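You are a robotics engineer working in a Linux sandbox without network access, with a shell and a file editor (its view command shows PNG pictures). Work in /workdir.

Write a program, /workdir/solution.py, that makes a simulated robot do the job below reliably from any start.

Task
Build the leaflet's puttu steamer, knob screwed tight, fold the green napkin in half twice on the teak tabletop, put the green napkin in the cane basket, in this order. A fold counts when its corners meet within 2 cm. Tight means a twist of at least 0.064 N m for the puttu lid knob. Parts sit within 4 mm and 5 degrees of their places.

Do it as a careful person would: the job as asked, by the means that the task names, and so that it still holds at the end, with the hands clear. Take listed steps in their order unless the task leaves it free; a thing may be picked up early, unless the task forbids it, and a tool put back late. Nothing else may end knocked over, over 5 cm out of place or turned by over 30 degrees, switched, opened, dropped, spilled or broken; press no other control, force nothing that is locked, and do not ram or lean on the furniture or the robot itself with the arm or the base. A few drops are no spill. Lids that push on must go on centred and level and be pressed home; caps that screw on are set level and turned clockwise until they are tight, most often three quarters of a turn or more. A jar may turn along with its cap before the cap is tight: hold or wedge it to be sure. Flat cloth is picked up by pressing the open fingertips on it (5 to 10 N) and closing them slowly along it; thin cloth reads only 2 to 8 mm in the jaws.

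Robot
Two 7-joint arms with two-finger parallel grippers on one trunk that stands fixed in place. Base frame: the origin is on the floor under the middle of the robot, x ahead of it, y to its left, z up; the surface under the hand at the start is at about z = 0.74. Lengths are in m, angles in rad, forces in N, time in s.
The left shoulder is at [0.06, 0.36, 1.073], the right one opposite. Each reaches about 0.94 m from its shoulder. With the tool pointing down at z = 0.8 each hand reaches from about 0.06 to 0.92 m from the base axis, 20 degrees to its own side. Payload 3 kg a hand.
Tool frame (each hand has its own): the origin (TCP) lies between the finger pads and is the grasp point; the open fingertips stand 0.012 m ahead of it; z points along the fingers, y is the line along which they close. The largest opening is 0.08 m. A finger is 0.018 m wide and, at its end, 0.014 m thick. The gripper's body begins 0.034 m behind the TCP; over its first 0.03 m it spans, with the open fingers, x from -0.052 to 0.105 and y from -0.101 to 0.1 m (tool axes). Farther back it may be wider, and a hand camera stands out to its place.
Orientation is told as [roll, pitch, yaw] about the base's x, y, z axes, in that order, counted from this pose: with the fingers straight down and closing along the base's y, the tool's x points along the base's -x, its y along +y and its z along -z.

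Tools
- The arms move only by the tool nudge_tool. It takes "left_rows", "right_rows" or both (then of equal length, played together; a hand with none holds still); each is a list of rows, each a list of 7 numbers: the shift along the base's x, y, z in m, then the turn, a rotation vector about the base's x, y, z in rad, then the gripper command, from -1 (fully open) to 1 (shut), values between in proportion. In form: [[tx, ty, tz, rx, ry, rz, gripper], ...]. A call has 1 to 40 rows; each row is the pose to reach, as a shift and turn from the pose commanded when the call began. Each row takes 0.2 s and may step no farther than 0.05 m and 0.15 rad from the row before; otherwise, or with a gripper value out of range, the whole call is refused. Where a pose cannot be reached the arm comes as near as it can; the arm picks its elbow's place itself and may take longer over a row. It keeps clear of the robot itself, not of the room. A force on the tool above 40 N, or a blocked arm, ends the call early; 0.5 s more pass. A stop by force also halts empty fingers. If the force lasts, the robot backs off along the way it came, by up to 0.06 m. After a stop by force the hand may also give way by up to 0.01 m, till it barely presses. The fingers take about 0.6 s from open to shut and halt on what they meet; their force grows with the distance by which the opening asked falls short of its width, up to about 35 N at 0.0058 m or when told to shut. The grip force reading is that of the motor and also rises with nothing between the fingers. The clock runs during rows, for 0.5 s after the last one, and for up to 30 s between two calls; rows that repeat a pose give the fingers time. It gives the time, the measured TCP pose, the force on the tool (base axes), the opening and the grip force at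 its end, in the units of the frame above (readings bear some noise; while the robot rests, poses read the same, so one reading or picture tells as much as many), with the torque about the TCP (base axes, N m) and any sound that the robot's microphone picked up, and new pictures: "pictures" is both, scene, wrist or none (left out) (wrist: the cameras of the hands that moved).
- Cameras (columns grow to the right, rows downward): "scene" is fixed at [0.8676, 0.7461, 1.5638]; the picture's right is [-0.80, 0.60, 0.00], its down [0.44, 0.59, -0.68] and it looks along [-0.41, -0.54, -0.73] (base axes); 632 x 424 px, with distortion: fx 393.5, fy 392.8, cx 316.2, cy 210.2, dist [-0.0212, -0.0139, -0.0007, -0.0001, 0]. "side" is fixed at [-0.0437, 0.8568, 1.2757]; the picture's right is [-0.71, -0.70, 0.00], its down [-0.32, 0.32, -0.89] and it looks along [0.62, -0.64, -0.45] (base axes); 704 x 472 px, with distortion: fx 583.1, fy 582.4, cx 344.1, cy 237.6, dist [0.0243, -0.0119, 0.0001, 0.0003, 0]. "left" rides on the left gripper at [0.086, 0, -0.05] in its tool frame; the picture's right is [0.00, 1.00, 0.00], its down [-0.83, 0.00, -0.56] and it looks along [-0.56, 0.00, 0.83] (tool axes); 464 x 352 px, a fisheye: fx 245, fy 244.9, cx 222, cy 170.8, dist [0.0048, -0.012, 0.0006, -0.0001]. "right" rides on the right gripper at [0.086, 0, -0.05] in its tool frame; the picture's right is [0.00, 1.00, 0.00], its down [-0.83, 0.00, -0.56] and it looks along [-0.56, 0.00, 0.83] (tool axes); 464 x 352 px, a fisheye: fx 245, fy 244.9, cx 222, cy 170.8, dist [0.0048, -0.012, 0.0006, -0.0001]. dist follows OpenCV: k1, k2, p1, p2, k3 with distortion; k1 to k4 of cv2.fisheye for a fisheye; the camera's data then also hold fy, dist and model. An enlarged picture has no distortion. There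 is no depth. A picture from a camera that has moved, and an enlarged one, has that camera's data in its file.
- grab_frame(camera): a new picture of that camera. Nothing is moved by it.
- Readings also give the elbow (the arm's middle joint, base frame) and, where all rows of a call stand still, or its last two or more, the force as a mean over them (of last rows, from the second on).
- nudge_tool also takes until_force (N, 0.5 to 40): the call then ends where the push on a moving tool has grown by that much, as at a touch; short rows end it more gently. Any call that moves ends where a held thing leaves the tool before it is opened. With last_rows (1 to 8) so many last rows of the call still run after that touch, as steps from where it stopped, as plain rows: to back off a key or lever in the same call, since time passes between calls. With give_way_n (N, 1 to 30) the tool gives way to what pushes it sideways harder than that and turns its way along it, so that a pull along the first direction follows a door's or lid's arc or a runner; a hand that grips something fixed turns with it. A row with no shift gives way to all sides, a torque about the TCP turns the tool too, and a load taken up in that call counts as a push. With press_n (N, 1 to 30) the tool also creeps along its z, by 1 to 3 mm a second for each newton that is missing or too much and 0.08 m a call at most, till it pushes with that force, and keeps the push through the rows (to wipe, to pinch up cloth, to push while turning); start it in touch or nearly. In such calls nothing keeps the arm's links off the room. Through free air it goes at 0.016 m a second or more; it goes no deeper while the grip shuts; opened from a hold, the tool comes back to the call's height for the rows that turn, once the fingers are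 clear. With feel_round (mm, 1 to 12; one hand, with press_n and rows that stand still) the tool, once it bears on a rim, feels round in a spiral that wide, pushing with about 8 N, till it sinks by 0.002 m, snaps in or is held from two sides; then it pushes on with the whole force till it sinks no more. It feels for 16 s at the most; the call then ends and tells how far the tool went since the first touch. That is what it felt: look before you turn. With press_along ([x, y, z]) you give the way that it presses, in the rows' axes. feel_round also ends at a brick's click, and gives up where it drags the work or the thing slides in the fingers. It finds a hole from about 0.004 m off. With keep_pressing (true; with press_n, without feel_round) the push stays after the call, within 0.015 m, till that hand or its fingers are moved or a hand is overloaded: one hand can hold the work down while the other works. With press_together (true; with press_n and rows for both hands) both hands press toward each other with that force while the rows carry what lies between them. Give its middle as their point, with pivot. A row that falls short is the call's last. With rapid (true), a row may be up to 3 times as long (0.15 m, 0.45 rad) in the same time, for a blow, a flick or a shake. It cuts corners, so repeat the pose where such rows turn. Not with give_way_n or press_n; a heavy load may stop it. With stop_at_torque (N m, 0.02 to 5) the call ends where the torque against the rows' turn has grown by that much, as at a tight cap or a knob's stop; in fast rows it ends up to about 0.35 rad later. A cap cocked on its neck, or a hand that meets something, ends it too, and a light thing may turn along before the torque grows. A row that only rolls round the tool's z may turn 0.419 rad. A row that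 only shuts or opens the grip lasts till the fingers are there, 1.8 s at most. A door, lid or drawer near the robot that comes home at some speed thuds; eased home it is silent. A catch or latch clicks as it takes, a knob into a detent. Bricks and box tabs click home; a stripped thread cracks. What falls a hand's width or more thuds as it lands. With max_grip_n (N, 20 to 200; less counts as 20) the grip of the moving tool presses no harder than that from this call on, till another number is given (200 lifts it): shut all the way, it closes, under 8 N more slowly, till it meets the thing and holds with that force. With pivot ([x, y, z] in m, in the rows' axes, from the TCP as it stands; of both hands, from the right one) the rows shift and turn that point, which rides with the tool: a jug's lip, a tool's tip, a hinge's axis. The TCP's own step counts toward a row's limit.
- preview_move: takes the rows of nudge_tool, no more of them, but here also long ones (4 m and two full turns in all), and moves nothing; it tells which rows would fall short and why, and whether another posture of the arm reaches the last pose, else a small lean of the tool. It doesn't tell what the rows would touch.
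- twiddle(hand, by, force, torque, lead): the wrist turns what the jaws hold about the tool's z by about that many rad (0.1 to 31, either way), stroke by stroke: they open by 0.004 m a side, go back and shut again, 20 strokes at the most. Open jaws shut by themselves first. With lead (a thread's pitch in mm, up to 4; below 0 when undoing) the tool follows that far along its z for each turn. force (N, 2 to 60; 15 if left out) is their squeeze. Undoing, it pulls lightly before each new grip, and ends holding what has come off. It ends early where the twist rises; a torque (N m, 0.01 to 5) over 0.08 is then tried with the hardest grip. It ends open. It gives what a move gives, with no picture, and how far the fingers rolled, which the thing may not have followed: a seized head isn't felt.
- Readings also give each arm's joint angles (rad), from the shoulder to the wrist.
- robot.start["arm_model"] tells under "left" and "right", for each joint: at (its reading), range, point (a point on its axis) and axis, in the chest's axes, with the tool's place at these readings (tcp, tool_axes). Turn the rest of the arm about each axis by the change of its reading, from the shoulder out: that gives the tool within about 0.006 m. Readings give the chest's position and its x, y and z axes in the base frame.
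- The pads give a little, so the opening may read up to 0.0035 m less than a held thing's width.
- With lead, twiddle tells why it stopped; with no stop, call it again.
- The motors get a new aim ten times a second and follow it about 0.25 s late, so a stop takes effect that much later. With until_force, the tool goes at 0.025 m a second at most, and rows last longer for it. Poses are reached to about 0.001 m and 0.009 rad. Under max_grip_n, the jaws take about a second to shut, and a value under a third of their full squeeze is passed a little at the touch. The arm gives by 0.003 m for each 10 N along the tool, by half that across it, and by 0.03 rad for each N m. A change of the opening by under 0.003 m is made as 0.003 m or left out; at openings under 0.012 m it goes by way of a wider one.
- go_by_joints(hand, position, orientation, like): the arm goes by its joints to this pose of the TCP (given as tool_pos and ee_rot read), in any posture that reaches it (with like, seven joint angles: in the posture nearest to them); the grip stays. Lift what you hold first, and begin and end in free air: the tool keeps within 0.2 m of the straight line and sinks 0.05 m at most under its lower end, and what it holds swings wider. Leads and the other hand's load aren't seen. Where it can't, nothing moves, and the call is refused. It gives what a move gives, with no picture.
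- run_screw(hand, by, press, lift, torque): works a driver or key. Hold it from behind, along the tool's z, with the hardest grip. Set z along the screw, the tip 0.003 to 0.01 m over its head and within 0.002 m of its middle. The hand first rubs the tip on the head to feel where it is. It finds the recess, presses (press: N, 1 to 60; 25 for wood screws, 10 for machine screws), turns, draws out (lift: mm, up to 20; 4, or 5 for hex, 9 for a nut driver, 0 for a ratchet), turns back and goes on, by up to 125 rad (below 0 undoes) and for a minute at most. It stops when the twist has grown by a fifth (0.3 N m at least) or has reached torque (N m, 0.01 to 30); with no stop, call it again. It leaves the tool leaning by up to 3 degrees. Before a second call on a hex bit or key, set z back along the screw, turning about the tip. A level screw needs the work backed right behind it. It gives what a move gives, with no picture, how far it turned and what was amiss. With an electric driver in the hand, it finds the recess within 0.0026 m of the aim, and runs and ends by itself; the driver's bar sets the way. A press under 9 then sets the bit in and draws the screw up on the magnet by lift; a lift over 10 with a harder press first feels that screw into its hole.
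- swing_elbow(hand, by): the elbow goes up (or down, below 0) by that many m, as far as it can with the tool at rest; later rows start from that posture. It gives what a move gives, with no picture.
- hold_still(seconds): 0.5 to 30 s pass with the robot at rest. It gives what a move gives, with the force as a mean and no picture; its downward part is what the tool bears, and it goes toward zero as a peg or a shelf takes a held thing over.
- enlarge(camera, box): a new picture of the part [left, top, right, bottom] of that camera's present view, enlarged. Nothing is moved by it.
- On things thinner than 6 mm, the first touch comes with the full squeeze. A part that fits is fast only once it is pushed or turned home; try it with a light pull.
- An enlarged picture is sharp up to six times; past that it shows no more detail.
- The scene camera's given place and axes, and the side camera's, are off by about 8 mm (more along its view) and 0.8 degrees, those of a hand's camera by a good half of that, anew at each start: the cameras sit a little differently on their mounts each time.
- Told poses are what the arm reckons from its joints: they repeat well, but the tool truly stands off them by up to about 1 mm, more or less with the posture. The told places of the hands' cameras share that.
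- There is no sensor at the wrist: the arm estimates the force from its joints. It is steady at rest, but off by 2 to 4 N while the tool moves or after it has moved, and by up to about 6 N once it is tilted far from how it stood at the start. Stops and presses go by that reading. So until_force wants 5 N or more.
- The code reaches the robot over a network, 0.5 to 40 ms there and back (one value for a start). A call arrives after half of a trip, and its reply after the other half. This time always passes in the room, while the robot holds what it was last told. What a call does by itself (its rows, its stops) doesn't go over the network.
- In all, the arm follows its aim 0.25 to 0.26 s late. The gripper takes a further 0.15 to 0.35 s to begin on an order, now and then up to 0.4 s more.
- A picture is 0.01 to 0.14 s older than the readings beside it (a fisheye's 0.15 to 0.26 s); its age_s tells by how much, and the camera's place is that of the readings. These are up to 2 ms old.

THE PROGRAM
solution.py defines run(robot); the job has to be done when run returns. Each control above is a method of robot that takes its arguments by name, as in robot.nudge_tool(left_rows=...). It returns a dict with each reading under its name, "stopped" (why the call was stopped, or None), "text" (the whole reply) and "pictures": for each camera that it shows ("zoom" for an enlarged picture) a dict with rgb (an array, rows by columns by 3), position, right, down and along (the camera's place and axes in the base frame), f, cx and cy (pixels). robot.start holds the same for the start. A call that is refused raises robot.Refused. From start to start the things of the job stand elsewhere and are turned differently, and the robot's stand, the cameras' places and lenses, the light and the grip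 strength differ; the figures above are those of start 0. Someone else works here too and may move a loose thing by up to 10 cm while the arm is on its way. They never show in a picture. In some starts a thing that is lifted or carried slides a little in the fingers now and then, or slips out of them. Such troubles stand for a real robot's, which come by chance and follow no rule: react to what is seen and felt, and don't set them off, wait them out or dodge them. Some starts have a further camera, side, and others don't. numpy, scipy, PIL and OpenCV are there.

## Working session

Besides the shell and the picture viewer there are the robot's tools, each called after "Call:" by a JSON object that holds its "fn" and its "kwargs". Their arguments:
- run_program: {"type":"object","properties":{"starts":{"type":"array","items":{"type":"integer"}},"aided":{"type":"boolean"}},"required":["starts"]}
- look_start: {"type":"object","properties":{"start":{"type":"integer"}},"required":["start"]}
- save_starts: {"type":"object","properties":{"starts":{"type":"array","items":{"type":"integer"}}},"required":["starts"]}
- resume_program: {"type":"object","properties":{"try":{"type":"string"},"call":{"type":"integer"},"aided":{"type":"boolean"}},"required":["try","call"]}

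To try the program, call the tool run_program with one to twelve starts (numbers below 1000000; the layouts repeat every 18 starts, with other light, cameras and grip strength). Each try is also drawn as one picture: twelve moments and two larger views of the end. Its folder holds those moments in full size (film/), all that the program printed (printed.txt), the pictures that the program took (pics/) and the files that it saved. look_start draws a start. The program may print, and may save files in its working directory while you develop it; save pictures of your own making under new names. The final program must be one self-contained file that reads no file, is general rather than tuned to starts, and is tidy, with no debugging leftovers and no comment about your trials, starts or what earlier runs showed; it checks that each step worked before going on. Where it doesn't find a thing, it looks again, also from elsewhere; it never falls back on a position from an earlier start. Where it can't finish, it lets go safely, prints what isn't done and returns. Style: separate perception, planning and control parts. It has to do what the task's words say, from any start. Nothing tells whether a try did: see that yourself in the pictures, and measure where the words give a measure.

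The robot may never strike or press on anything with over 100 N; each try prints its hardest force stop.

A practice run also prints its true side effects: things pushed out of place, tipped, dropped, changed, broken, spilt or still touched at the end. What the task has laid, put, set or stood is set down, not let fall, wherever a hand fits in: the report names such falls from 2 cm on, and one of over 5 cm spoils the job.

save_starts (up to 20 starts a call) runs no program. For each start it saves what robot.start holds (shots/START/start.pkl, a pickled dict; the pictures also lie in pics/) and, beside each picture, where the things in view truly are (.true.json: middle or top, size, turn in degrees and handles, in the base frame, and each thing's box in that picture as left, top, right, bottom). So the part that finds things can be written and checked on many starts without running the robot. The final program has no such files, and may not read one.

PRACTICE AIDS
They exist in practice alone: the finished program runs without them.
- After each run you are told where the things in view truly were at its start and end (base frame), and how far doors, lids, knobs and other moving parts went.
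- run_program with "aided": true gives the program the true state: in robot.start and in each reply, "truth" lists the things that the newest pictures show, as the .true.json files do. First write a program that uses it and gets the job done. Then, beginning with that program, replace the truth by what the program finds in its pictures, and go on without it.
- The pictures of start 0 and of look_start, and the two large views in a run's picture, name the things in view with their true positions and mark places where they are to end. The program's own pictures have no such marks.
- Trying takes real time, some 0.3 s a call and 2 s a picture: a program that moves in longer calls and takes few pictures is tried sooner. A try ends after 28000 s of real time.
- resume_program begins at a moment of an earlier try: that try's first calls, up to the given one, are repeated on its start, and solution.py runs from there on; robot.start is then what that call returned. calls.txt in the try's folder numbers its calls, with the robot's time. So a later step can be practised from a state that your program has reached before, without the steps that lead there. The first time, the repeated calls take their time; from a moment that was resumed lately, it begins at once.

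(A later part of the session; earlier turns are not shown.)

```bash
cd /workdir && cat src/47_spreading.py src/30_napkin.py src/90_main.py
```

```text
# ---------------------------------------------------------------------------
# Planning: spreading the napkin
# ---------------------------------------------------------------------------

HEM_INSET, OVERHANG = 0.013, 0.05
HEM_HANG_LENGTH = NAPKIN_SIDE - 0.025
FLAT_ENOUGH, WIDEST_FLAP, STROKE_HEIGHT = 0.011, 0.06, 0.0035


def outline_hangs(napkin):
    """Hangs from pairs of points near the outline, the most promising first.

    The best pair lies on one hem, far apart and clear of the corners, which keep a crease where they are pinched.
    """
    step = 8
    hem = napkin.hem
    near_hem = ndimage.uniform_filter1d(ndimage.maximum_filter1d(hem * 1.0, 11, mode="wrap"), 21, mode="wrap")[::step]
    points = (napkin.outline + HEM_INSET * np.cross(UP, napkin.tangents))[::step]
    corners = np.array([tip.p for tip in napkin.tips if tip.may_be_corner] + [UP])
    to_corner = norm(points[:, None] - corners).min(axis=1)
    worth = 0.4 * near_hem - 30 * (OVERHANG - 0.008 - to_corner).clip(0)
    cloth = napkin.plan.grid[napkin.mask][::97]
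    found = []
    for i, j in itertools.permutations(range(len(points)), 2):
        span, steps = norm(points[j] - points[i]), (j - i) * step % len(hem)
        if not NARROWEST_SPAN < span < WIDEST_SPAN - 0.05:
            continue
        behind = np.mean(np.cross(points[j] - points[i], cloth - points[i])[:, 2] > 0)
        straight = steps * OUTLINE_STEP < 1.15 * span
        along_hem = straight * np.take(hem, i * step + np.arange(steps), mode="wrap").mean()
        if behind > 0.3:
            width = min(span + 0.18, NAPKIN_SIDE) if along_hem > 0.5 else NAPKIN_SIDE
            overhangs = np.minimum(to_corner[[j, i]], 0.12)
            slack = 0.04 if along_hem > 0.5 else WIDEST_SPAN - span
            found.append((worth[i] + worth[j] + along_hem * np.interp(span, (0.11, 0.2), (0, 1)) + 3 * min(span, 0.26) + 0.6 * behind,
                          hang_between(points[j], points[i], HEM_HANG_LENGTH, width, slack=slack, offset=(overhangs[0] - overhangs[1]) / 2)))
    return [hang for _, hang in sorted(found, key=lambda entry: -entry[0])]


def tip_hangs(napkin):
    """Hangs from one point that sticks out, the farthest first."""
    tips = sorted(napkin.tips, key=lambda tip: -norm(tip.p - napkin.middle))
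    return [Hang(frame(at_height(tip.p + 0.03 * tip.inward, TABLE), heading(-tip.inward) + angle), 0.0, 0.42, 0.22)
            for angle in (0, np.pi / 2) for tip in tips]


def hem_hangs(sheet):
    """Hangs from the hems of a spread napkin whose faults lie underneath, the most promising first.

    A flipped lay brings the faults to the top, where they can be stroked out; any other can only open those that trail.
    """
    faults = sheet.gaps > FLAT_ENOUGH
    found = []
    for k, (start, end) in enumerate(HEMS[:, [0, -1]]):
        outward, onward = unit(start + end), unit(end - start)
        for overhangs in itertools.product(OVERHANG + vec(0, 0.02, 0.04), repeat=2):
            ends = np.array([end - overhangs[0] * onward, start + overhangs[1] * onward])
            on_flaps = (sheet.shortfall(ends + np.outer((0.012, -0.012), onward)) - 0.008).clip(0, 0.012).sum()
            ends -= np.outer(HEM_INSET + sheet.shortfall(ends), outward)
            hang = hang_between(*sheet.place(ends), HEM_HANG_LENGTH, NAPKIN_SIDE, offset=(overhangs[0] - overhangs[1]) / 2)
            worth = -60 * on_flaps - 10 * sum(overhangs) - 0.3 * abs(hang.edge.R[1, 0])
            found += [(worth + faults[k - 2].sum() / max(faults.sum(), 1), hang), (worth + (0.9 if faults.any() else -0.3), hang.reversed())]
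    return [hang for _, hang in sorted(found, key=lambda entry: -entry[0])]


def takeable(space, hangs, shunned, count):
    """So many of the hangs, unlike each other and the shunned ones, as the hands can pinch."""
    chosen = []
    for start in range(0, min(len(hangs), 900), 150):
        batch = hangs[start:start + 150]
        for hang, ease in zip(batch, best_pick_eases(space, batch)):
            is_new = all(hang.apart(known) > 0.035 or hang.flipped != known.flipped for known in chosen)
            if ease > 0.15 and is_new and all(hang.apart(known) > 0.06 for known in shunned):
                chosen.append(hang)
                if len(chosen) == count:
                    return chosen
    return chosen


def plan_relaying(space, hangs, plough_only=False):
    """The first of the hangs that can be laid out, with its trailing hem and a midline where they can be taken next."""
    room = space.room

    def lays(hang):
        plain = table_lays(room, hang, 0.03, False)
        return plain * (not plough_only) + ploughing(room, hang, plain, 1.0 if hang.is_hem else 0.3)

    def sequel(hang, options):
        def ease(ahead, aside, angle, **details):
            lines = [replace(hang, edge=lay.end @ frame(vec(ahead, aside, 0), angle), **details) for lay in options]
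            return best_pick_eases(space, lines).clip(0, 0.4) / 0.4

        merits = 2 * ease(0.025 - hang.length, hang.offset, np.pi, span=0.24)
        if hang.flipped:
            merits += sum(0.5 * ease(way, 0, 0, dip=hang.rake, opening=PARTING) for way in (0.035, 0.055))
        if hang.is_hem:
            across, lengthwise = (ease(-hang.length / 2, hang.offset, angle, span=NAPKIN_SIDE - 0.045) for angle in (0, np.pi / 2))
            merits += 2 * np.maximum(across, lengthwise) + lengthwise
        return merits

    return first_feasible(space, hangs, lays, sequel)


def plan_spreading(space, napkin, shunned):
    hangs = takeable(space, outline_hangs(napkin), shunned, 8) + takeable(space, tip_hangs(napkin), shunned, 6)
    return plan_relaying(space, [way for hang in hangs for way in (hang, hang.reversed())[::-1 if hang.is_hem else 1]])


def plan_smoothing(space, sheet, shunned):
    hangs = takeable(space, hem_hangs(sheet), shunned, 10)
    return plan_relaying(space, hangs, plough_only=True) or plan_relaying(space, hangs)


def stroke_lines(sheet):
    """The lines (from, to) along which a finger can push open what is turned over at the napkin's rim."""
    lines = []
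    for point in HEMS[:, :-1].reshape(-1, 2):
        outward = unit(np.trunc(point / (HALF - 0.001)))
        is_corner, lack = bool(outward.all()), sheet.lack(point)
        gap = norm(lack) * (lack @ outward > 0)
        if FLAT_ENOUGH + (-0.002 if is_corner else 0.002) < gap < WIDEST_FLAP:
            way = unit(lack * (gap > 0) + 0.008 * outward)
            lines.append(sheet.place(point - 0.005 * outward + np.outer((-0.03 - 2 * max(gap, 0.008), 0.016), way)))
    return lines


def plan_stroke(space, line, hover, last_hand=None):
    """The hand and the two ends of its path for a stroke just over the cloth, or None."""
    ahead, ranked = unit(line[1] - line[0]), []
    height = space.room.floor(np.linspace(*line, 5)[:, None] + ring(0.018, 0, 8)).max() + hover
    for hand, yaw, rake in itertools.product(HANDS, np.arange(8) * np.pi / 4, (0.0, RAKE)):
        tool = Pose(np.zeros(3), turn(rake * np.cross(ahead, UP)) @ pointing_down(heading(ahead) + yaw))
        tips = tool @ np.array(list(itertools.product((-0.009, 0.009), (-0.014, 0.014), (FINGERTIP,))))
        poses = [tool.shifted(at_height(point, height - tips[:, 2].min())) for point in np.linspace(*line, 3)]
        ease = space.path_ease({hand: poses}, 0.0)
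        if ease > 0.1:
            ranked.append((min(ease, 0.6) + 0.25 * (hand == last_hand) - 0.1 * abs(np.sin(2 * yaw)) - 0.2 * rake - 0.03 * tool.R[0, 0], hand, poses[::2]))
    return max(ranked, key=lambda entry: entry[0])[1:] if ranked else None


# ---------------------------------------------------------------------------
# Perception: the napkin
# ---------------------------------------------------------------------------

NAPKIN_SIDE = 0.36
HALF = NAPKIN_SIDE / 2
PLAID_STRIPE, PLAID_PERIOD = 0.011, 0.05
OUTLINE_STEP = 0.002
SQUARE = np.array([(1, -1), (1, 1), (-1, 1), (-1, -1)])
HEMS = HALF * np.linspace(np.roll(SQUARE, 1, axis=0), SQUARE, 6, axis=1)


@dataclass(frozen=True, eq=False)
class Tip:
    """A point of the outline that sticks out, the two edges that leave it, and how much it looks like a corner."""
    index: int
    p: np.ndarray
    edges: np.ndarray
    likeness: float

    @property
    def may_be_corner(self):
        return self.likeness > 0.5 or self.edges[0] @ self.edges[1] > 0

    @property
    def inward(self):
        return unit(self.edges.sum(axis=0))


def is_green(warmth, yellowness):
    return (yellowness > 0.35) & (warmth < 0.3)


def napkin_patch(plan):
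    green = plan.morph(plan.seen & is_green(plan.warmth, plan.yellowness), cv2.MORPH_OPEN, 0.003)
    body = largest_patch(plan.morph(green, cv2.MORPH_CLOSE, 0.021))
    if body.sum() * plan.step ** 2 < 0.004:
        raise StepFailed("the napkin is not in sight")
    return body


def rough_napkin(view):
    """Points round the napkin, wherever on the table the view shows it; none where it does not."""
    plan = whole_table(view)
    try:
        return plan.outline(napkin_patch(plan))[::10]
    except StepFailed:
        return np.empty((0, 3))


def green_share(view, points):
    colours = sample(view.colours, view.project(points))
    return np.mean(is_green(colours[:, WARMTH], colours[:, YELLOWNESS]))


def evenly_spaced(loop, spacing):
    loop = ndimage.gaussian_filter1d(loop, 1.0, axis=0, mode="wrap")
    loop = np.r_[loop, loop[:1]]
    along = np.r_[0, np.cumsum(norm(np.diff(loop, axis=0)))]
    return np.stack([np.interp(np.arange(0, along[-1], spacing), along, values) for values in loop.T], axis=1)


class Napkin:
    """The napkin as it lies; its outline runs anticlockwise."""

    def __init__(self, plan, front):
        self.plan = plan
        body = napkin_patch(plan)
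        cloth = plan.seen & (plan.warmth < LEAST_WARMTH) & plan.morph(body, cv2.MORPH_DILATE, 0.025) & (body | (plan.grid[..., 0] > front + 0.004))
        self.mask = largest_patch(plan.morph(cloth, cv2.MORPH_OPEN, 0.003) | body)
        self.share = self.mask.sum() * plan.step ** 2 / NAPKIN_SIDE ** 2
        self.whole = not (plan.morph(self.mask, cv2.MORPH_DILATE, 0.007) & ~np.pad(plan.seen[1:-1, 1:-1], 1)).any()
        self.stripes = np.clip(1.25 - 1.5 * plan.yellowness / np.percentile(plan.yellowness[body], 65), 0, 1) * self.mask
        self.outline = evenly_spaced(plan.outline(self.mask), OUTLINE_STEP)
        self.middle = plan.grid[self.mask].mean(axis=0)
        self.tangents = unit(np.roll(self.outline, -6, axis=0) - np.roll(self.outline, 6, axis=0))

    def run(self, index, steps):
        return np.take(self.outline, index + np.asarray(steps), axis=0, mode="wrap")

    def tips(self):
        ahead, behind = np.roll(self.outline, -12, axis=0) - self.outline, np.roll(self.outline, 12, axis=0) - self.outline
        sharpness = np.where(np.cross(ahead, behind)[:, 2] > 0, (unit(ahead) * unit(behind)).sum(axis=1), -1)
        peaks = (sharpness > -0.85) & (sharpness == ndimage.maximum_filter1d(sharpness, 17, mode="wrap"))
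        return [self.tip_at(i) for i in np.flatnonzero(peaks)]

    def tip_at(self, index):
        runs = [self.run(index, way * np.arange(3, 24)) for way in (1, -1)]
        edges = np.array([unit(run[-8:].mean(axis=0) - run[:8].mean(axis=0)) for run in runs])
        first, second = (run.mean(axis=0) for run in runs)
        meeting = first + edges[0] * np.linalg.lstsq(edges.T, second - first, rcond=None)[0][0]
        point = meeting if norm(meeting - self.outline[index]) < 0.006 else self.outline[index]
        return Tip(index, point, edges, self.corner_likeness(point, edges))

    def corner_likeness(self, point, edges):
        """How well the plaid at a tip matches that of a corner which lies flat (1 at best)."""
        u, v = np.meshgrid(*[np.arange(0.003, 0.056, 0.002)] * 2)
        patch = point + u[..., None] * edges[0] + v[..., None] * edges[1]
        stripes, inside = self.plan.at(self.stripes, patch), self.plan.at(self.mask, patch)
        best = 0.0
        for first, second in itertools.product(np.arange(0.021, 0.039, 0.002), repeat=2):
            pattern = np.maximum(np.abs(u - first) < PLAID_STRIPE / 2, np.abs(v - second) < PLAID_STRIPE / 2)
            best = max(best, np.corrcoef(pattern.ravel(), stripes.ravel() + 1e-9 * u.ravel())[0, 1])
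        return best * inside.mean() * np.clip(2 - 2 * abs(edges[0] @ edges[1]) / 0.8, 0, 1)

    def hem(self):
        """For each point of the outline, whether a stripe keeps beside it as it does along a hem."""
        depths = np.arange(0.006, 0.056, 0.002)
        across = self.plan.at(self.stripes, self.outline[:, None] + depths[:, None] * np.cross(UP, self.tangents)[:, None])
        across = ndimage.median_filter(across, size=(17, 1), mode="wrap")
        likeness = np.array([across[:, np.abs(depths - margin) < 0.0035].mean(axis=1) - 2 * across[:, np.abs(depths - margin) > 0.009].mean(axis=1)
                             for margin in (0.022, 0.025, 0.032, 0.035)])
        steady = ndimage.grey_opening(likeness, size=(1, 23), mode="wrap").max(axis=0) > 0.3
        return ndimage.grey_closing(steady, size=13, mode="wrap")

    def is_folded(self, times):
        """Whether the outline is the rectangle that so many folds leave and, if there are any, no flap lies on top."""
        sides = bounding_rectangle(self.outline)[1]
        expected = vec(NAPKIN_SIDE if times < 2 else HALF, NAPKIN_SIDE if times < 1 else HALF)
        fits = self.share * NAPKIN_SIDE ** 2 > (0.88, 0.88, 0.8)[times] * sides.prod() and (sides > 0.87 * expected).all() and (sides < expected + 0.022).all()
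        return bool(fits and (times == 0 or Plaid(self).broken_share < 0.03))

    def corners_round(self, facing):
        """The corners of a folded napkin, anticlockwise; the first two end the side that faces the x of that frame."""
        middle = bounding_rectangle(self.outline)[0]
        middle = frame(middle.p, heading(facing.R[:, 0]) + wrap(4 * (heading(middle.R[:, 0]) - heading(facing.R[:, 0]))) / 4)
        corners = []
        for signs in SQUARE:
            local = (middle.inverse() @ self.outline)[:, :2] * signs
            depths = local.max(axis=0) - local
            beside = [(depths[:, 1 - axis] > 0.008) & (depths[:, 1 - axis] < 0.045) & (depths[:, axis] < 0.06) for axis in (0, 1)]
            corners.append([*(signs * [np.percentile(local[near, axis], 75) if near.any() else local[:, axis].max() for axis, near in enumerate(beside)]), 0])
        return middle @ np.array(corners)


class Plaid:
    """The stripes on the napkin's upper face. Cloth coordinates run along them from a crossing near the middle."""

    def __init__(self, napkin):
        plan, wave = napkin.plan, 2 * np.pi / PLAID_PERIOD
        points, weights = plan.grid[napkin.mask][::11], napkin.stripes[napkin.mask][::11]
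        angles = np.radians(np.arange(180))
        strength = np.abs((weights - weights.mean()) @ np.exp(1j * wave * points[:, :2] @ [np.cos(angles), np.sin(angles)]))
        self.napkin, self.frame = napkin, frame(napkin.middle, angles[np.argmax(strength[:90] + strength[90:])])
        self.steps = np.arange(-0.23, 0.23, 0.002)
        local = np.dstack([*np.meshgrid(self.steps, self.steps, indexing="ij"), np.zeros((len(self.steps),) * 2)])
        stripes = plan.at((napkin.stripes - 0.3).clip(0) * plan.morph(napkin.mask, cv2.MORPH_ERODE, 0.013), self.frame @ local)
        self.warp = np.zeros_like(local)
        for axis, along in enumerate(((1, 9), (9, 1))):
            phases = ndimage.gaussian_filter(ndimage.grey_opening(stripes, along) * np.exp(-1j * wave * local[..., axis]), 8, truncate=8)
            self.warp[..., axis] = (np.angle(phases.sum()) + np.angle(phases / phases.sum())) / wave

    def warp_at(self, local):
        cells = np.clip(np.round((local[..., :2] - self.steps[0]) / 0.002).astype(int), 0, len(self.steps) - 1)
        return self.warp[cells[..., 0], cells[..., 1]]

    def coordinates(self, points):
        local = self.frame.inverse() @ points
        return (local + self.warp_at(local))[..., :2]

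    def broken_share(self):
        """The share of the face where the pattern is broken, as by a flap that lies on top."""
        napkin, plan = self.napkin, self.napkin.plan
        local = self.frame.inverse() @ plan.grid
        warp = np.dstack([cv2.GaussianBlur(self.warp_at(local)[..., axis] * napkin.mask, (0, 0), 25) for axis in (0, 1)])
        coordinates = local[..., :2] + warp / (cv2.GaussianBlur(napkin.mask * 1.0, (0, 0), 25)[..., None] + 1e-9)
        off_stripe = np.abs((coordinates + PLAID_PERIOD / 2) % PLAID_PERIOD - PLAID_PERIOD / 2).min(axis=2)
        wrong = np.where(napkin.stripes > 0.5, off_stripe > 0.009, (off_stripe < 0.002) & (napkin.stripes < 0.3))
        return plan.morph(wrong & plan.morph(napkin.mask, cv2.MORPH_ERODE, 0.011), cv2.MORPH_OPEN, 0.003).sum() / napkin.mask.sum()


class Sheet(Plaid):
    """A napkin that lies about flat, measured by its plaid.

    `shortfall` tells, for points all round the hem, how much cloth is missing there because it is turned over or under.
    """

    def __init__(self, napkin):
        super().__init__(napkin)
        outline, middles = self.coordinates(napkin.outline), []
        for axis in (0, 1):
            reaches = vec(*(np.percentile(way * outline[way * outline[:, axis] > np.abs(outline[:, 1 - axis]), axis], 80) for way in (1, -1)))
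            middles.append(min((-0.005, 0.005), key=lambda shift: np.sqrt(np.abs(reaches - (HALF + shift, HALF - shift))).sum()))
        self.centre = np.array(middles)
        self.seen = cKDTree(outline - self.centre)

    def place(self, coordinates):
        """Where the cloth with these coordinates, counted from the napkin's middle, lies or would lie if it were flat."""
        local = np.insert(self.centre + coordinates, 2, 0.0, axis=-1)
        return self.frame @ (local - self.warp_at(local - self.warp_at(local)))

    def shortfall(self, coordinates):
        return self.seen.query(coordinates)[0]

    def lack(self, coordinates):
        """The way from the nearest point of the outline to these coordinates."""
        return coordinates - self.seen.data[self.seen.query(coordinates)[1]]

    def gaps(self):
        """The shortfalls along each of the four hems."""
        return self.shortfall(HEMS)


# ---------------------------------------------------------------------------
# The job
# ---------------------------------------------------------------------------

def run(robot):
    pilot = Pilot(robot)
    steps = {"find the things on the table": pilot.survey, "build the steamer": Builder(pilot).build,
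             "fold the napkin and put it in the basket": Folder(pilot).fold_and_stow}
    try:
        for name, step in list(steps.items()):
            step()
            del steps[name]
        print("The steamer is built and the napkin lies folded in the basket.")
    except StepFailed as trouble:
        print(f"Giving up: {trouble}. Not done: {'; '.join(steps)}.")
    finally:
        for hand in HANDS:
            with contextlib.suppress(StepFailed):
                pilot.park(hand)
```

```bash
cd /workdir && cat tmp/c_common.py tmp/e_c4.py tmp/cl_short.py; cat dev/vc.sh; cat dev/exp.sh; cat dev/layers.py; cat tmp/dry.py | head -70
```

```text
SH={'n':0}
def corners(): return np.array(TRUTH['green napkin']['own_corners'])
def snap(g):
    g.call('grab_frame',camera='scene'); return corners()
mm=lambda x:np.round(1000*np.asarray(x)).astype(int).tolist()
def wrist(g,name,hands=HANDS,box=(110,90,340,350)):
    for h in hands: cv2.imwrite(name+h[0]+'.png',g.call('enlarge',camera=h,box=list(box))['pictures']['zoom']['rgb'][:,:,::-1])
def spread(c): return sorted(mm([norm(c[i]-c[j]) for i,j in itertools.combinations(range(4),2)]))
_look=Folder.look
def look(F):
    KEEP[0]=False; N=_look(F); SH['n']+=1; name=SH['name']='n%02d'%SH['n']; SH['N']=N; SH['view']=F.view; keep(name,F.view); extra=''
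    c=corners() if 'green napkin' in TRUTH else None
    if N.is_folded(0) and c is not None:
        S=Sheet(N); ideal=S.place(SQUARE*HALF); k=[int(np.argmin(norm(c-p))) for p in ideal]
        extra='sheet '+' '.join('%d:s%.0f/d%.0f/z%.0f'%(k[i],1000*s,1000*norm(level(c[k[i]]-ideal[i])),1000*(c[k[i],2]-F.room.floor(c[k[i]]))-1) for i,s in sorted(enumerate(S.shortfall(SQUARE*HALF)),key=lambda e:k[e[0]]))+' hems %s'%mm(S.gaps[:,1:-1].max(axis=1))
    elif F.folds and c is not None: extra='d %s z %s'%(spread(c),mm(c[:,2]-.741))
    cv2.imwrite(name+'.png',draw_nap(N,F.view,TRUTH))
    if F.folds: zoom_at(F.rig,name+'_s',N.middle,.24 if len(F.folds)<2 else .14)
    log('LOOK',name,'%.2f'%N.share,'f%d'%len(F.folds),int(N.is_folded(len(F.folds))),mm(bounding_rectangle(N.outline)[1]),extra,'#%d'%F.rig.ncall,'t%.0f'%F.rig.readings['time'],'real %.0f'%(time.time()-T0)); return N
Folder.look=look
_co=Folder.carry_out
def carry_out(F,C):
    name=SH['name']; H=C.hang; im=draw_nap(SH['N'],SH['view'],TRUTH,list(H.points)); D=lambda q:np.degrees(heading(q.R[:,0]))
    kind='turn' if isinstance(C,Turnover) else 'stow' if H.pinned else 'fold' if H.length<.2 else 'one' if not H.span else 'thru' if H.slack>.041 else 'hem'
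    kind+='P'*C.lay.plough+'F'*H.flipped
    log(' PLAN',kind,'span %.3f'%H.span,'%.0f>%.0f'%(D(H.edge),D(C.lay.end)),mm(C.lay.end.p[:2]-[F.room.front,0]),'run %.2f'%C.lay.run,'rake %.2f'%H.rake,H.splays or '',''.join(h[0] for h in C.sides))
    cv2.putText(im,'%s %.0f>%.0f'%(kind,D(H.edge),D(C.lay.end)),(90,im.shape[0]-8),0,.8,(255,255,255),2); cv2.imwrite(name+'.png',im)
    _co(F,C)
Folder.carry_out=carry_out
_stroke=Folder.open_flaps
def stroke(F,lines):
    im=draw_nap(SH['N'],SH['view'],TRUTH); I=lambda p:tuple(np.round(SH['N'].plan.cells(np.array(p))).astype(int)); ok=[]
    for l in lines:
        s=plan_stroke(F.pilot.space(),l,STROKE_HEIGHT,'left'); ok.append(s[0][0] if s else '-'); cv2.arrowedLine(im,I(l[0]),I(l[1]),(255,255,0) if s else (0,0,255),1)
    cv2.imwrite(SH['name']+'.png',im); log(' STROKE',''.join(ok)); _stroke(F,lines)
Folder.open_flaps=stroke
_iron=Folder.iron
def iron(F,N):
    s=plan_ironing(F.pilot.space(),N,F.folds); log(' IRON',s and (s[0][0],mm(norm(s[1][1].p-s[1][0].p)))); _iron(F,N)
Folder.iron=iron
_taut=Folder.draw_taut
def taut(s,c):
    r=_taut(s,c); log('  taut %.3f -> %.3f'%(c.hang.span,r)); return r
Folder.draw_taut=taut
_pinch=Folder.pinch
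def pinch(s,c):
    try: _pinch(s,c)
    finally: log('  pinch',[s.rig.width(h) for h in c.sides],'z',[round(1000*float(s.rig.pose(h).p[2]-c.picks[h].p[2]),1) for h in c.sides],'#%d'%s.rig.ncall)
Folder.pinch=pinch
_brush=Folder.brush_out
def brush(s,hands,ahead):
    p=s.rig.pose(hands[0]).p; _brush(s,hands,ahead); log('  brush %.3f open %.3f'%((s.rig.pose(hands[0]).p-p)@ahead,s.rig.opening[hands[0]]))
Folder.brush_out=brush
_share=green_share
def green_share(v,p):
    r=_share(v,p); log('  covered %.2f'%r); return r
@guarded
def run(P):
    short_survey(P); move_pot(P); F=Folder(P)
    for i in range(24):
        if time.time()-T0>(1750 if not F.folds else 2200): break
        try:
            if F.advance(): log('STOWED',spread(corners())); return
        except StepFailed as e: print(e)
    F.look()
def short_survey(P):
    R=P.room; o=P.overlook()
    V=P.look_round(R.board @ (BOARD.corners * (1.15, 1.5, 1)), 0.02, (0.42, 0.38, 0.46), (1.2, 1.35, 1.05), 3)
    board=fit({BOARD:R.board},[o]+V,(.012,.008,.005,.003,.002,.0015),mount=P.mount)[BOARD]
    vars(R).update(vars(find_room(o)), board=board, napkin=rough_napkin(o)); R.parts={S:tpose(S) for S in PARTS}
    log('mount',P.mount.error*1000,'front',R.front)
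def move_pot(P):
    g=P.rig; R=P.room; L='left'; site=building_site(P.space()); S=P.space([POT]); pot=R.parts[POT]
    ys=ALL_ROUND; a=[Pose(pot.p+UP*.091,pointing_down(y)) for y in ys]; b=[Pose(site+UP*.091,pointing_down(y)) for y in ys]
    ea,eb=S.ease(L,a,.05)[0],S.ease(L,b,.05)[0]; i=np.argmax(np.minimum(ea,eb))
    g.jaws([L],.01); P.travel(L,a[i].raised(.06)); g.move(L,a[i],speed=.08); g.jaws([L],.03,.04,.05,.08)
    g.move(L,a[i].raised(.15)); g.move(L,b[i].raised(.15)); g.move(L,b[i].raised(.015)); g.follow({L:[b[i].raised(-.015)]},until_force=6)
    g.jaws([L],.015); g.move(L,b[i].raised(.12)); g.jaws([L],.08)
    R.parts[POT]=Pose(site,np.eye(3))
def print(*a): log('PRINT',*a); builtins.print(*a)
KEEP=[False]
def seed(P): return int(os.getcwd().split('start')[-1])
#!/bin/bash
# dev/vc.sh RUN starts... : compact cloth log
r=$1; shift
for s in "$@"; do echo "== $s"; awk '/^LOOK n01/{p=1} p' runs/${r}_start$s/log.txt | grep -vE "taut|^mount|changed by as much|^end" | sed -E 's/ real [0-9]*//; s/nudge_tool//; s/ t=[0-9.]*//; s/ #[0-9]+ t[0-9]+$//; s/ run [0-9.]+//; s/ rake 0.00//; s/span //; s/  lr$//; s/stopped in row [0-9]+ \((.)[a-z]* hand\): the force on the tool passed its limit.*/40N\1/; s/(.)[a-z]* hand out of reach.*: the arm ([a-z ]*).*/OOR\1 \2/; s/, /,/g; s/LOOK //; s/sheet //; s/PLAN //; s/ open 0.040//; s/covered /cv/; s/PRINT /!/; s/pinch \[(.*)\] z.*/w\1/; s/0\.00([0-9])/\1./g' | awk '{ if ($1 ~ /^n[0-9][0-9]$/) printf "\n%s", $0; else {$1=$1; printf " | %s", $0}}' | cut -c1-230; echo; done
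#!/bin/bash
# solution.py = all sources + debug helpers + experiment from stdin
cd /workdir; cat src/*.py dev/dbg.py - > solution.py; python3 -m py_compile solution.py
# per-layer corner offsets: python dev/layers.py RUN
import sys,glob,pickle,re,numpy as np
def C(d,n): return np.array(pickle.load(open('%s/%s.vw'%(d,n),'rb'))['truth']['green napkin']['own_corners'])
def M(d,n): return np.array(pickle.load(open('%s/%s.vw'%(d,n),'rb'))['truth']['green napkin']['centre'])
u=lambda a:np.array([np.cos(np.radians(a)),np.sin(np.radians(a)),0])
f=lambda v:'(%3.0f,%3.0f,%2.0f)'%tuple(1000*v)
for d in sorted(glob.glob('/workdir/runs/%s_start*'%sys.argv[1])):
    L=[l for l in open(d+'/log.txt') if l.startswith(('LOOK',' PLAN',' IRON',' STROKE'))]; name=None; seq=[]
    for l in L:
        if l.startswith('LOOK'): seq.append([l.split()[1],l,''])
        elif seq: seq[-1][2]=l
    under=None
    for i,(n,look,act) in enumerate(seq[:-1]):
        nxt=seq[i+1][0]
        if 'PLAN fold' in act:
            a,b=map(float,re.search(r'(-?\d+)>(-?\d+)',act).groups()); c=C(d,n); m=c.mean(0); under=np.argsort(-(c-m)@u(a))[:2]; over=[k for k in range(4) if k not in under]
            e=C(d,nxt); out=-u(b); under=sorted(under,key=lambda k:e[k,0]); over=sorted(over,key=lambda k:e[k,0]); ln=e[under[1]]+e[over[1]]-e[under[0]]-e[over[0]]; ln[2]=0; ln/=np.linalg.norm(ln)
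            s={int(k):(int(s_),int(z)) for k,s_,z in re.findall(r'(\d):s(-?\d+)/d\d+/z(-?\d+)',look)}
            print(d[-3:],n,'F1',' | '.join('%s under %d%s over %d%s top-bot(out,len,z)%s zb%2.0f'%(t,under[j],s[under[j]],over[j],s[over[j]],f(np.array([out,ln*(2*j-1),[0,0,1]])@(e[over[j]]-e[under[j]])),1000*e[under[j],2]-741) for j,t in enumerate(('near','far'))).replace(', ',','))
            side=out
        if 'PLAN turn' in act and under is not None and 'f2' in seq[i+1][1]:
            a,b=map(float,re.search(r'(-?\d+)>(-?\d+)',act).groups()); far=1 if abs(a)<90 else 0; order=[under[far],over[far],over[1-far],under[1-far]]; fw=-u(b); sd=np.cross([0,0,1],fw); sd*=np.sign(sd@side)
            for k in (1,2):
                if i+k<len(seq) and 'f2' in seq[i+k][1]:
                    e=C(d,seq[i+k][0]); o=e[order[3]]*[1,1,0]+[0,0,.741]
                    print('     ',seq[i+k][0],'F2 (fwd,side,z) L1..L4',*[f(np.array([fw,sd,[0,0,1]])@(e[j]-o)) for j in order],order)
import os; os.makedirs('/workdir/tmp/dry',exist_ok=True); os.chdir('/workdir/tmp/dry')
exec(open('/workdir/solution.py').read()); exec(open('/workdir/dev/fake.py').read())
src=open('/workdir/dev/lib.py').read(); exec(src[src.index('def vload'):])
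src=open('/workdir/dev/t_lays.py').read(); exec(src[src.index('def room_of'):src.index('src=open')])
files=iter(['046_start145/n0%d'%i for i in (1,2,3,4,5,6)])
P=Pilot(Fake(9)); P.rig.ncall=0
def see(F,points):
    F.view=v=vload('/workdir/runs/%s.vw'%next(files)); TRUTH.update(v.truth); vars(P.room).update(vars(room_of(TRUTH))); N=nap(v,P.room); P.room.napkin=N.outline[::10]
    P.look(P.room.napkin,.07,(.52,.46),(1.5,1.35,1.2)); return N
Folder.see=see; P.room.napkin=np.ones((3,3)); find_basket=lambda v:P.room.basket
F=Folder(P); _c=green_share; green_share=lambda *a:_c(*a)*0
for i in range(6):
    try: print(F.advance())
    except StepFailed as e: print(e)
```

```bash
cd /workdir && cat src/42_clearance.py src/62_pilot.py; sed -n 1,118p src/60_rig.py
```

```text
# ---------------------------------------------------------------------------
# Planning: room for the hand and the arm
# ---------------------------------------------------------------------------

ARM_BALLS = 8


def hand_boxes(opening):
    """The gripper as boxes (low corner, high corner) in the tool frame; the four of the fingers come first."""
    half = opening / 2
    boxes = []
    for side in (-1, 1):
        boxes.append([(-0.009, side * half, -0.008), (0.009, side * (half + 0.014), FINGERTIP)])
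        boxes.append([(-0.011, side * half, -0.034), (0.011, side * (half + 0.027), -0.008)])
    boxes += [[(-0.03, -0.102, -0.11), (0.03, 0.102, -0.034)], [(-0.053, -0.04, -0.11), (0.107, 0.04, -0.034)],
              [(-0.06, -0.06, -0.25), (0.06, 0.06, -0.11)]]
    return np.sort(np.array(boxes), axis=1)


def hand_clearance(poses, boxes, points, most=0.03):
    """For each pose, the least distance from the boxes to the points."""
    room = np.full(len(poses), most)
    middles, halves = boxes.mean(axis=1).astype(np.float32), (np.diff(boxes, axis=1)[:, 0] / 2).astype(np.float32)
    for i, pose in enumerate(poses):
        local = ((points - pose.p) @ pose.R).astype(np.float32)
        local = local[((local > boxes[:, 0].min(axis=0) - most) & (local < boxes[:, 1].max(axis=0) + most)).all(axis=1)]
        if len(local):
            outside = np.abs(local[:, None] - middles) - halves
            room[i] = min(most, (norm(np.maximum(outside, 0)) + np.minimum(outside.max(axis=2), 0)).min())
    return room


def arm_balls(arm, joints):
    """The arm from the elbow to the fingers as balls, the hand's last: centres for each row of joint angles, and radii."""
    p, R, points, axes = arm.forward(joints)
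    elbow, wrist, side = points[:, 3], points[:, 4], axes[:, 5]
    balls = [(wrist + share * (elbow - wrist) + offset * side, radius) for share, offset, radius in (
        (1.0, 0.0, 0.075), (0.75, 0.0, 0.075), (0.5, 0.02, 0.062), (0.25, 0.05, 0.062), (0.0, 0.065, 0.062), (0.0, -0.025, 0.062))]
    balls += [(p + R @ vec(*place), radius) for *place, radius in (
        (0, 0, -0.24, 0.055), (0, 0, -0.18, 0.055), (0, 0.035, -0.125, 0.05), (0, -0.035, -0.125, 0.05),
        (0, 0, -0.07, 0.038), (0, 0.07, -0.07, 0.038), (0, -0.07, -0.07, 0.038), (0.086, 0, -0.055, 0.026),
        (0, 0.03, -0.012, 0.022), (0, -0.03, -0.012, 0.022))]
    return np.stack([centre for centre, _ in balls], axis=1), np.array([radius for _, radius in balls])


def gap_between(first, second):
    """The least gap between two sets of balls, row by row."""
    (a, a_radii), (b, b_radii) = first, second
    return (norm(a[:, :, None] - b[:, None]) - a_radii[:, None] - b_radii).min(axis=(1, 2))


class Space:
    """Judges hand poses by their ease: 1 where there is room to spare, below 0 where the pose cannot be taken."""

    def __init__(self, arms, room, without=()):
        self.arms, self.room = arms, room
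        self.points = room.obstacles(without)
        self.tree = cKDTree(self.points)

    def parked(self, hand):
        return Pose(vec(0.4, 0.55, 1.13) if hand == "left" else vec(0.38, self.room.ends[0] + 0.18, 1.05), pointing_down())

    def hand_room(self, poses, opening, most=0.03):
        boxes = hand_boxes(opening)
        corners = np.array([corner for box in boxes[4:] for corner in itertools.product(*box.T)])
        corners = np.array([pose @ corners for pose in poses])
        to_room = np.minimum(corners[..., 2] - self.room.floor(corners), self.room.to_walls(corners) - 0.02).min(axis=1)
        return np.minimum(hand_clearance(poses, boxes, self.points, most), to_room)

    def arm_room(self, hand, joints):
        centres, radii = arm_balls(self.arms[hand], joints)
        to_things = np.minimum(self.tree.query(centres, distance_upper_bound=0.15)[0], centres[..., 2] - TABLE)
        return (np.minimum(self.room.to_walls(centres), to_things) - radii)[:, :ARM_BALLS].min(axis=1)

    def ease(self, hand, poses, opening, berth=0.012):
        """The ease of each pose, and the joint angles for it."""
        joints, margin = self.arms[hand].solve(poses)
        ease = np.minimum((margin - 0.02) / 0.15, self.arm_room(hand, joints) / 0.03).clip(None, 1)
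        open_ones = np.flatnonzero(ease > 0)
        if len(open_ones):
            room = self.hand_room([poses[i] for i in open_ones], opening, berth + 0.002)
            ease[open_ones] = np.minimum(ease[open_ones], (room - 0.002) / berth)
        return ease, joints

    def mutual_ease(self, joints, least_gap=-0.002):
        """The ease that the two arms leave each other, for rows of joint angles {hand: rows}."""
        return ((gap_between(*(arm_balls(self.arms[hand], joints[hand]) for hand in HANDS)) - least_gap) / 0.03).clip(None, 1)

    def lone_ease(self, hand, poses, opening, berth=0.012):
        """As ease, while the other hand is parked."""
        ease, joints = self.ease(hand, poses, opening, berth)
        idle = self.arms[other(hand)].solve([self.parked(other(hand))])[0]
        return np.minimum(ease, self.mutual_ease({hand: joints, other(hand): idle}, 0.012)), joints

    def path_ease(self, paths, opening):
        """The least ease along the paths {hand: poses}, which are to be followed without a change of posture."""
        solved = {hand: (self.ease if len(paths) == 2 else self.lone_ease)(hand, path, opening) for hand, path in paths.items()}
        joints = {hand: rows for hand, (_, rows) in solved.items()}
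        if max(np.abs(np.diff(rows, axis=0)).max() for rows in joints.values()) > 1.5:
            return -1.0
        return min([ease.min() for ease, _ in solved.values()] + ([self.mutual_ease(joints).min()] if len(paths) == 2 else []))

    def relaxed(self, hand, pose, least_lean=0.0):
        """The pose leaned so that the wrist is within easy reach and before the shelf; the higher the hand, the more it may lean."""
        shoulder = self.arms[hand].shoulder
        outward = level(pose.p - shoulder)
        wrist = shoulder + unit(outward) * np.clip(norm(outward), 0.36, 0.7 - 0.35 * max(0.0, pose.p[2] - 1.0))
        if pose.p[2] > SHELF_UNDERSIDE - 0.42:
            wrist[0] = min(wrist[0], self.room.front + SHELF_SETBACK - 0.14)
        lean = level(pose.p - wrist) / 0.22
        most = np.clip(4 * (pose.p[2] - TABLE - 0.04), least_lean, 0.8)
        return pose.nudged(np.r_[0, 0, 0, np.cross(unit(lean), UP) * min(norm(lean), most)])

    def lifted(self, hand, pose, height):
        """The pose raised to at least that height, and kept off the shoulder, where the arm could not fold enough."""
        rise = max(0.0, height - pose.p[2])
        outward = level(pose.p - 0.2 * pose.axis - self.arms[hand].shoulder)
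        return pose.shifted(UP * rise + unit(outward) * np.clip(0.33 - norm(outward), 0, rise / 2))

    def is_short_way(self, hand, start, goal, joints):
        """Whether the hand can go straight to a near goal with room to spare, and the arm's posture has not strayed."""
        if norm(goal.p - start.p) > 0.2 or norm(turn_vector(goal.R @ start.R.T)) > 2.2:
            return False
        ease, angles = self.lone_ease(hand, [start.blend(goal, share) for share in np.linspace(0, 1, 12)], FULL_OPENING, 0.02)
        return ease[1:-1].min() > 0.5 and np.abs(np.diff(np.r_[[joints], angles], axis=0)).max() < 0.4

    def route(self, hand, start, goal, opening):
        """The lowest poses over start and goal between which the arm can swing by its joints."""
        arm, routes = self.arms[hand], []
        for height in np.arange(0.88, 1.2, 0.06):
            ends = [self.lifted(hand, pose, height) for pose in (start, goal)]
            joints, margins = arm.solve(ends)
            between = np.linspace(*joints, 14)[1:-1]
            poses = [Pose(p, R) for p, R in zip(*arm.forward(between)[:2])]
            room = min(self.arm_room(hand, between).min(), self.hand_room(poses, opening, 0.05).min())
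            routes.append((min(room, 0.04) - (margins[1] < 0) - 0.5 * (margins[0] < 0), ends))
            if routes[-1][0] >= 0.04:
                break
        return max(routes, key=lambda route: route[0])[1]


# ---------------------------------------------------------------------------
# Planning: where to look from
# ---------------------------------------------------------------------------

LOOKER = "left"
ALL_ROUND = np.arange(24) * np.pi / 12


def viewpoint(point, distance, yaw, elevation, above_axis=0.2):
    """The tool pose from which the hand camera sees the point a little above its axis, clear of the fingers."""
    R = turn(UP * yaw) @ turn(vec(0, elevation - np.pi / 2 + CAMERA_SLANT - above_axis, 0)) @ FINGERS_DOWN
    sight = vec(-np.sin(CAMERA_SLANT - above_axis), 0, np.cos(CAMERA_SLANT - above_axis))
    return Pose(point - R @ (distance * sight + CAMERA_MOUNT), R)


def sight_angles(tool, points):
    """The angles (to the right, downward) at which the hand camera sees the points."""
    local = (tool.inverse() @ points - CAMERA_MOUNT) @ turn(vec(0, -CAMERA_SLANT, 0))
    off_axis = np.arctan2(norm(local[:, :2]), local[:, 2])
    return unit(local[:, 1::-1] * (1, -1)) * off_axis[:, None]


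def share_in_sight(tool, points):
    right, down = sight_angles(tool, points).T
    return np.mean((np.abs(right) < 0.85) & (down > -0.67) & (down < 0.28))


def plan_look(space, joints, points, distances, elevations, yaws):
    """The easiest pose from which the looking hand sees the points; joints are its present angles."""
    middle = (points.min(axis=0) + points.max(axis=0)) / 2
    options = list(itertools.product(enumerate(distances), enumerate(elevations), yaws))
    poses = [viewpoint(middle, distance, yaw, elevation) for (_, distance), (_, elevation), yaw in options]
    if not poses:
        raise StepFailed("there is no side left from which to look")
    ease, angles = space.lone_ease(LOOKER, poses, FULL_OPENING, 0.025)
    ranks = np.array([first + second for (first, _), (second, _), _ in options])
    shown = np.array([share_in_sight(pose, points) for pose in poses])
    score = np.where(ease > 0, np.minimum(ease, 0.7) + 3 * shown - 0.1 * ranks - 0.03 * np.abs(angles - joints).max(axis=1), -np.inf)
    if not np.isfinite(score.max()):
        raise StepFailed(f"there is no place from which to look at {np.round(middle, 2)}")
    return poses[np.argmax(score)]


# ---------------------------------------------------------------------------
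# Control: moving about the room and looking
# ---------------------------------------------------------------------------

class Pilot:
    """Takes the hands from place to place and keeps the picture of the room."""

    def __init__(self, robot):
        self.rig, self.room, self.mount = Rig(robot), Room(), Mount()

    def space(self, without=()):
        return Space(self.rig.arms, self.room, without)

    def travel(self, hand, goal):
        """Go to the goal, straight if it is near and the way is free, else over everything and down on it from above."""
        rig, space = self.rig, self.space()
        if space.is_short_way(hand, rig.pose(hand), goal, rig.joints(hand)):
            rig.move(hand, goal, spin=0.7)
            return
        up, over = space.route(hand, rig.pose(hand), goal, rig.opening[hand])
        if norm(up.p - rig.pose(hand).p) > 0.005:
            rig.follow({hand: [up]})
        try:
            rig.swing(hand, over)
        except StepFailed:
            rig.swing(hand, space.parked(hand))
            rig.swing(hand, over)
        if norm(goal.p - rig.pose(hand).p) > 0.004:
            rig.move(hand, goal)

    def park(self, hand):
        place = self.space().parked(hand)
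        if norm(self.rig.pose(hand).p - place.p) > 0.05:
            self.travel(hand, place)

    def lens(self):
        return self.rig.call("grab_frame", camera=LOOKER)["pictures"][LOOKER]

    def glance(self, hand):
        """The whole picture of a hand's camera; that of the hand which does not look about is taken to show mostly teak."""
        rig = self.rig
        view = View(rig.call("grab_frame", camera=hand)["pictures"][hand], rig.pose(hand), rig.width(hand), self.mount)
        if hand != LOOKER:
            view.mount = Mount(cast=colour_cast(view))
        return view

    def picture(self, points, margin):
        """A picture from the looking hand, enlarged round the points."""
        rig = self.rig
        tool, opening = rig.pose(LOOKER), rig.width(LOOKER)
        pixels = vec(self.lens["cx"], self.lens["cy"]) + self.lens["f"] * sight_angles(tool, points)
        border = self.lens["f"] * margin / norm(points.mean(axis=0) - tool @ CAMERA_MOUNT)
        box = np.array([pixels.min(axis=0) - border, pixels.max(axis=0) + border]).clip(0, self.lens["rgb"].shape[1::-1])
        return View(rig.call("enlarge", camera=LOOKER, box=box.astype(int).ravel().tolist())["pictures"]["zoom"], tool, opening, self.mount)

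    def look(self, points, margin, distances, elevations, yaws=ALL_ROUND):
        self.park(other(LOOKER))
        self.travel(LOOKER, plan_look(self.space(), self.rig.joints(LOOKER), points, distances, elevations, yaws))
        self.rig.wait(0.5)
        return self.picture(points, margin)

    def look_round(self, points, margin, distances, elevations, count):
        """Pictures of the points from so many sides, as far apart as can be reached, so that the camera's errors cancel."""
        views = [self.look(points, margin, distances, elevations)]
        for apart in (2.9, 2.3, 1.5, 1.5, 1.0)[2 * (count > 2):]:
            taken = np.array([heading(points.mean(axis=0) - view.told.p) for view in views])
            if len(views) < count:
                with contextlib.suppress(StepFailed):
                    views.append(self.look(points, margin, distances, elevations, ALL_ROUND[np.abs(wrap(ALL_ROUND[:, None] - taken)).min(axis=1) > apart]))
        return views

    def overviews(self):
        """Pictures of the whole table from high up."""
        self.park(other(LOOKER))
        for side in (0.2, 0.35, 0.05):
            self.travel(LOOKER, viewpoint(vec(0.56, side, TABLE), 0.58, np.pi, 1.5, 0.1))
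            self.rig.wait(0.5)
            yield self.glance(LOOKER)

    def overlook(self):
        """Find the table and its furniture in one picture, and give that picture."""
        for view in self.overviews():
            try:
                self.mount.cast = colour_cast(view)
                vars(self.room).update(vars(find_room(view)))
                return view
            except StepFailed as trouble:
                print(f"Looking over the table: {trouble}.")
        raise StepFailed("the table with the board and the basket cannot be made out")

    def survey(self):
        """Find everything, and with the board as a gauge the true place of the hand's camera."""
        room, overview = self.room, self.overlook()
        views = self.look_round(room.board @ (BOARD.corners * (1.15, 1.5, 1)), 0.02, (0.42, 0.38, 0.46), (1.2, 1.35, 1.05), 3)
        board = fit({BOARD: room.board}, [overview, *views], (0.012, 0.008, 0.005, 0.003, 0.002, 0.0015), mount=self.mount)[BOARD]
        vars(room).update(vars(find_room(overview)), board=board, napkin=rough_napkin(overview))
        for part in (POT, LID, NOZZLE, CUP, SIEVE, KNOB):
            pose = find_part(part, views, room)
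            if pose is not None:
                room.parts[part] = pose
        room.parts = fit({BOARD: board, **room.parts}, [overview, *views], FINE, mount=self.mount)
        room.board = room.parts.pop(BOARD)
        for part in PARTS:
            if part not in room.parts:
                room.parts[part] = self.search(part)

    def search(self, part):
        """Look for a part ever farther from where it was last seen."""
        room = self.room
        first = room.parts[part].p if part in room.parts else room.board.p
        middles = [first, *sorted((vec(room.front + 0.24, y, TABLE) for y in np.arange(-0.2, room.ends[1] - 0.1, 0.25)), key=lambda p: norm(p - first))]
        for middle, size in zip(middles, [0.15] + [0.24] * len(middles)):
            pose = find_part(part, self.look_round(middle + ring(size, 0, 8), 0.02, (0.38, 0.43, 0.33), (1.2, 1.35, 1.05), 2), room)
            if pose is not None:
                return pose
        raise StepFailed(f"the {part.name} is nowhere to be seen")

    def inspect(self, part, pose):
        """The part's pose as seen from close by, or None if it is not there."""
        middle = np.array([pose @ (UP * part.height / 2)])
        margin = 0.03 + (0.09 if part.handle else max(part.radius, part.height / 2))
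        distances = 0.16 + part.height / 2 + vec(0, 0.03, 0.07, 0.12)
        views = self.look_round(middle, margin, distances, (1.15, 1.0, 1.3), 2)
        pose = find_part(part, views, self.room)
        if part is not KNOB or pose is None:
            return pose
        if right_way_up(pose, views) is None:
            yaws = heading(pose.axis) + np.add.outer((0, np.pi), (0, -0.25, 0.25, -0.45, 0.45)).ravel()
            views.append(self.look(middle, margin, distances, (0.65, 0.8), yaws))
            pose = refine(part, pose, views)[0]
        return right_way_up(pose, views) or pose

    def locate(self, part):
        """Find the part, wherever it is now, and note its pose."""
        for attempt in range(3):
            if attempt or part not in self.room.parts:
                self.room.parts[part] = self.search(part)
            pose = self.inspect(part, self.room.parts[part])
            if pose is not None:
                self.room.parts[part] = pose
                return pose
        raise StepFailed(f"the {part.name} cannot be made out")


# ---------------------------------------------------------------------------
# Control: the robot's calls
# ---------------------------------------------------------------------------

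ROW_TIME = 0.2
MAX_ROWS = 40
ARM_STIFFNESS = 4500


class Rig:
    """The robot with its latest readings, moved by absolute poses."""

    def __init__(self, robot):
        self.robot = robot
        self.readings = dict(robot.start)
        chest = Pose(np.array(self.readings["chest position"]), np.array(self.readings["chest axes"]).T)
        self.arms = {hand: ArmModel(robot.start["arm_model"][hand], chest) for hand in HANDS}
        self.opening = {hand: FULL_OPENING if self.width(hand) > 0.02 else 0.0 for hand in HANDS}

    def call(self, control, **arguments):
        try:
            reply = getattr(self.robot, control)(**arguments)
        except self.robot.Refused as refusal:
            raise StepFailed(f"{control} was refused: {refusal}") from refusal
        self.readings.update(reply)
        return reply

    def pose(self, hand):
        axes = Rotation.from_euler("xyz", self.readings[hand + "_ee_rot"]).as_matrix() @ FINGERS_DOWN
        return Pose(np.array(self.readings[hand + "_tool_pos"]), axes)

    def joints(self, hand):
        return np.array(self.readings[hand + "_joint angles"])

    def width(self, hand):
        return self.readings[hand + "_grip_width"]

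    def force(self, hand):
        return np.array(self.readings[hand + "_wrist_force"])

    def wait(self, seconds):
        self.call("hold_still", seconds=seconds)

    def play(self, steps, go_on=False, **options):
        """Play {hand: [(pose, opening), ...]} and give the last reply; with go_on, a loss of what is held does not end it."""
        total, done = len(next(iter(steps.values()))), 0
        while True:
            rows = {}
            for hand, row_goals in steps.items():
                start = self.pose(hand)
                rows[hand] = np.array([np.r_[pose.p - start.p, turn_vector(pose.R @ start.R.T), 1 - 2 * opening / FULL_OPENING]
                                       for pose, opening in row_goals[done:done + MAX_ROWS]])
                if done and norm(rows[hand][0, :3]) > 0.045:
                    return self.play({hand: [(self.pose(hand).blend(goals[done][0], 0.5), goals[done][1]), *goals[done:]]
                                      for hand, goals in steps.items()}, go_on, **options)
            turned = np.max([norm(r[:, 3:6]) for r in rows.values()], axis=0)
            count = int(np.argmax(turned > 2.8)) or len(turned)
            reply = self.call("nudge_tool", **{hand + "_rows": r[:count].tolist() for hand, r in rows.items()}, **options)
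            lost = go_on and re.search(r"row (\d+).*left the tool", reply["stopped"] or "")
            done += int(lost[1]) if lost else count
            for hand, row_goals in steps.items():
                self.opening[hand] = row_goals[done - 1][1]
            if lost:
                reply["stopped"] = None
            if done == total or reply["stopped"] or "out of reach" in reply["text"]:
                return reply

    def follow(self, paths, speed=0.2, spin=0.6, rest=0, **options):
        """Take the hands through their waypoints {hand: [pose, ...]} together."""
        steps = {hand: [] for hand in paths}
        legs = {hand: list(itertools.pairwise([self.pose(hand), *path])) for hand, path in paths.items()}
        for leg in zip(*legs.values()):
            seconds = max(max(norm(b.p - a.p) / speed, norm(turn_vector(b.R @ a.R.T)) / spin) for a, b in leg)
            count = max(1, int(np.ceil(seconds / ROW_TIME - 0.1)))
            for hand, (a, b) in zip(paths, leg):
                steps[hand] += [(a.blend(b, (i + 1) / count), self.opening[hand]) for i in range(count)]
        return self.play({hand: rows + rows[-1:] * rest for hand, rows in steps.items()}, **options)

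    def glide(self, paths, within=0.003, lever=0.06, **options):
        """As follow, but the hands have to arrive; a small miss is corrected. A miss in angle counts with the lever."""
        for _ in range(3):
            reply = self.follow(paths, **options)
            paths = {hand: path[-1:] for hand, path in paths.items()}
            miss = max(max(norm(self.pose(hand).p - goal.p), lever * norm(turn_vector(self.pose(hand).R @ goal.R.T)))
                       for hand, (goal,) in paths.items())
            if reply["stopped"] or miss < within or "out of reach" in reply["text"]:
                break
        if reply["stopped"] or miss > 0.006:
            raise StepFailed(f"a hand did not get to its place ({reply['stopped'] or 'out of reach'})")

    def move(self, hand, *path, **options):
        return self.glide({hand: path}, **options)

    def swing(self, hand, pose):
        """Go to a pose in free air, by the joints where the arm has to change its posture."""
        joints, margin = (x[0] for x in self.arms[hand].solve([pose]))
        if margin < 0:
            raise StepFailed(f"the {hand} hand cannot reach {np.round(pose.p, 2)}")
        angles = Rotation.from_matrix(pose.R @ FINGERS_DOWN).as_euler("xyz")
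        self.call("go_by_joints", hand=hand, position=pose.p.tolist(), orientation=angles.tolist(), like=joints.tolist())

    def loads(self, hands):
        return {hand: self.force(hand)[2] for hand in hands}

    def bear_down(self, unloaded, force, gap):
        """Press the fingertips, which stand over a surface by about the gap, on it till the loads {hand: load} have grown by that force."""
        for step in range(4):
            missing = {hand: force - self.force(hand)[2] + idle for hand, idle in unloaded.items()}
            if max(map(abs, missing.values())) < 0.35 * force:
                return
            depths = {hand: np.clip(missing[hand] / ARM_STIFFNESS, -0.002, 0.002) + gap * (step == 0) for hand in missing}
            self.play({hand: [(self.pose(hand).raised(-depth), self.opening[hand])] for hand, depth in depths.items()}, go_on=True)

    def jaws(self, hands, *openings, **options):
        """Take the fingers of the hands through the openings."""
        return self.play({hand: [(self.pose(hand), opening) for opening in openings] for hand in hands}, go_on=True, **options)
```

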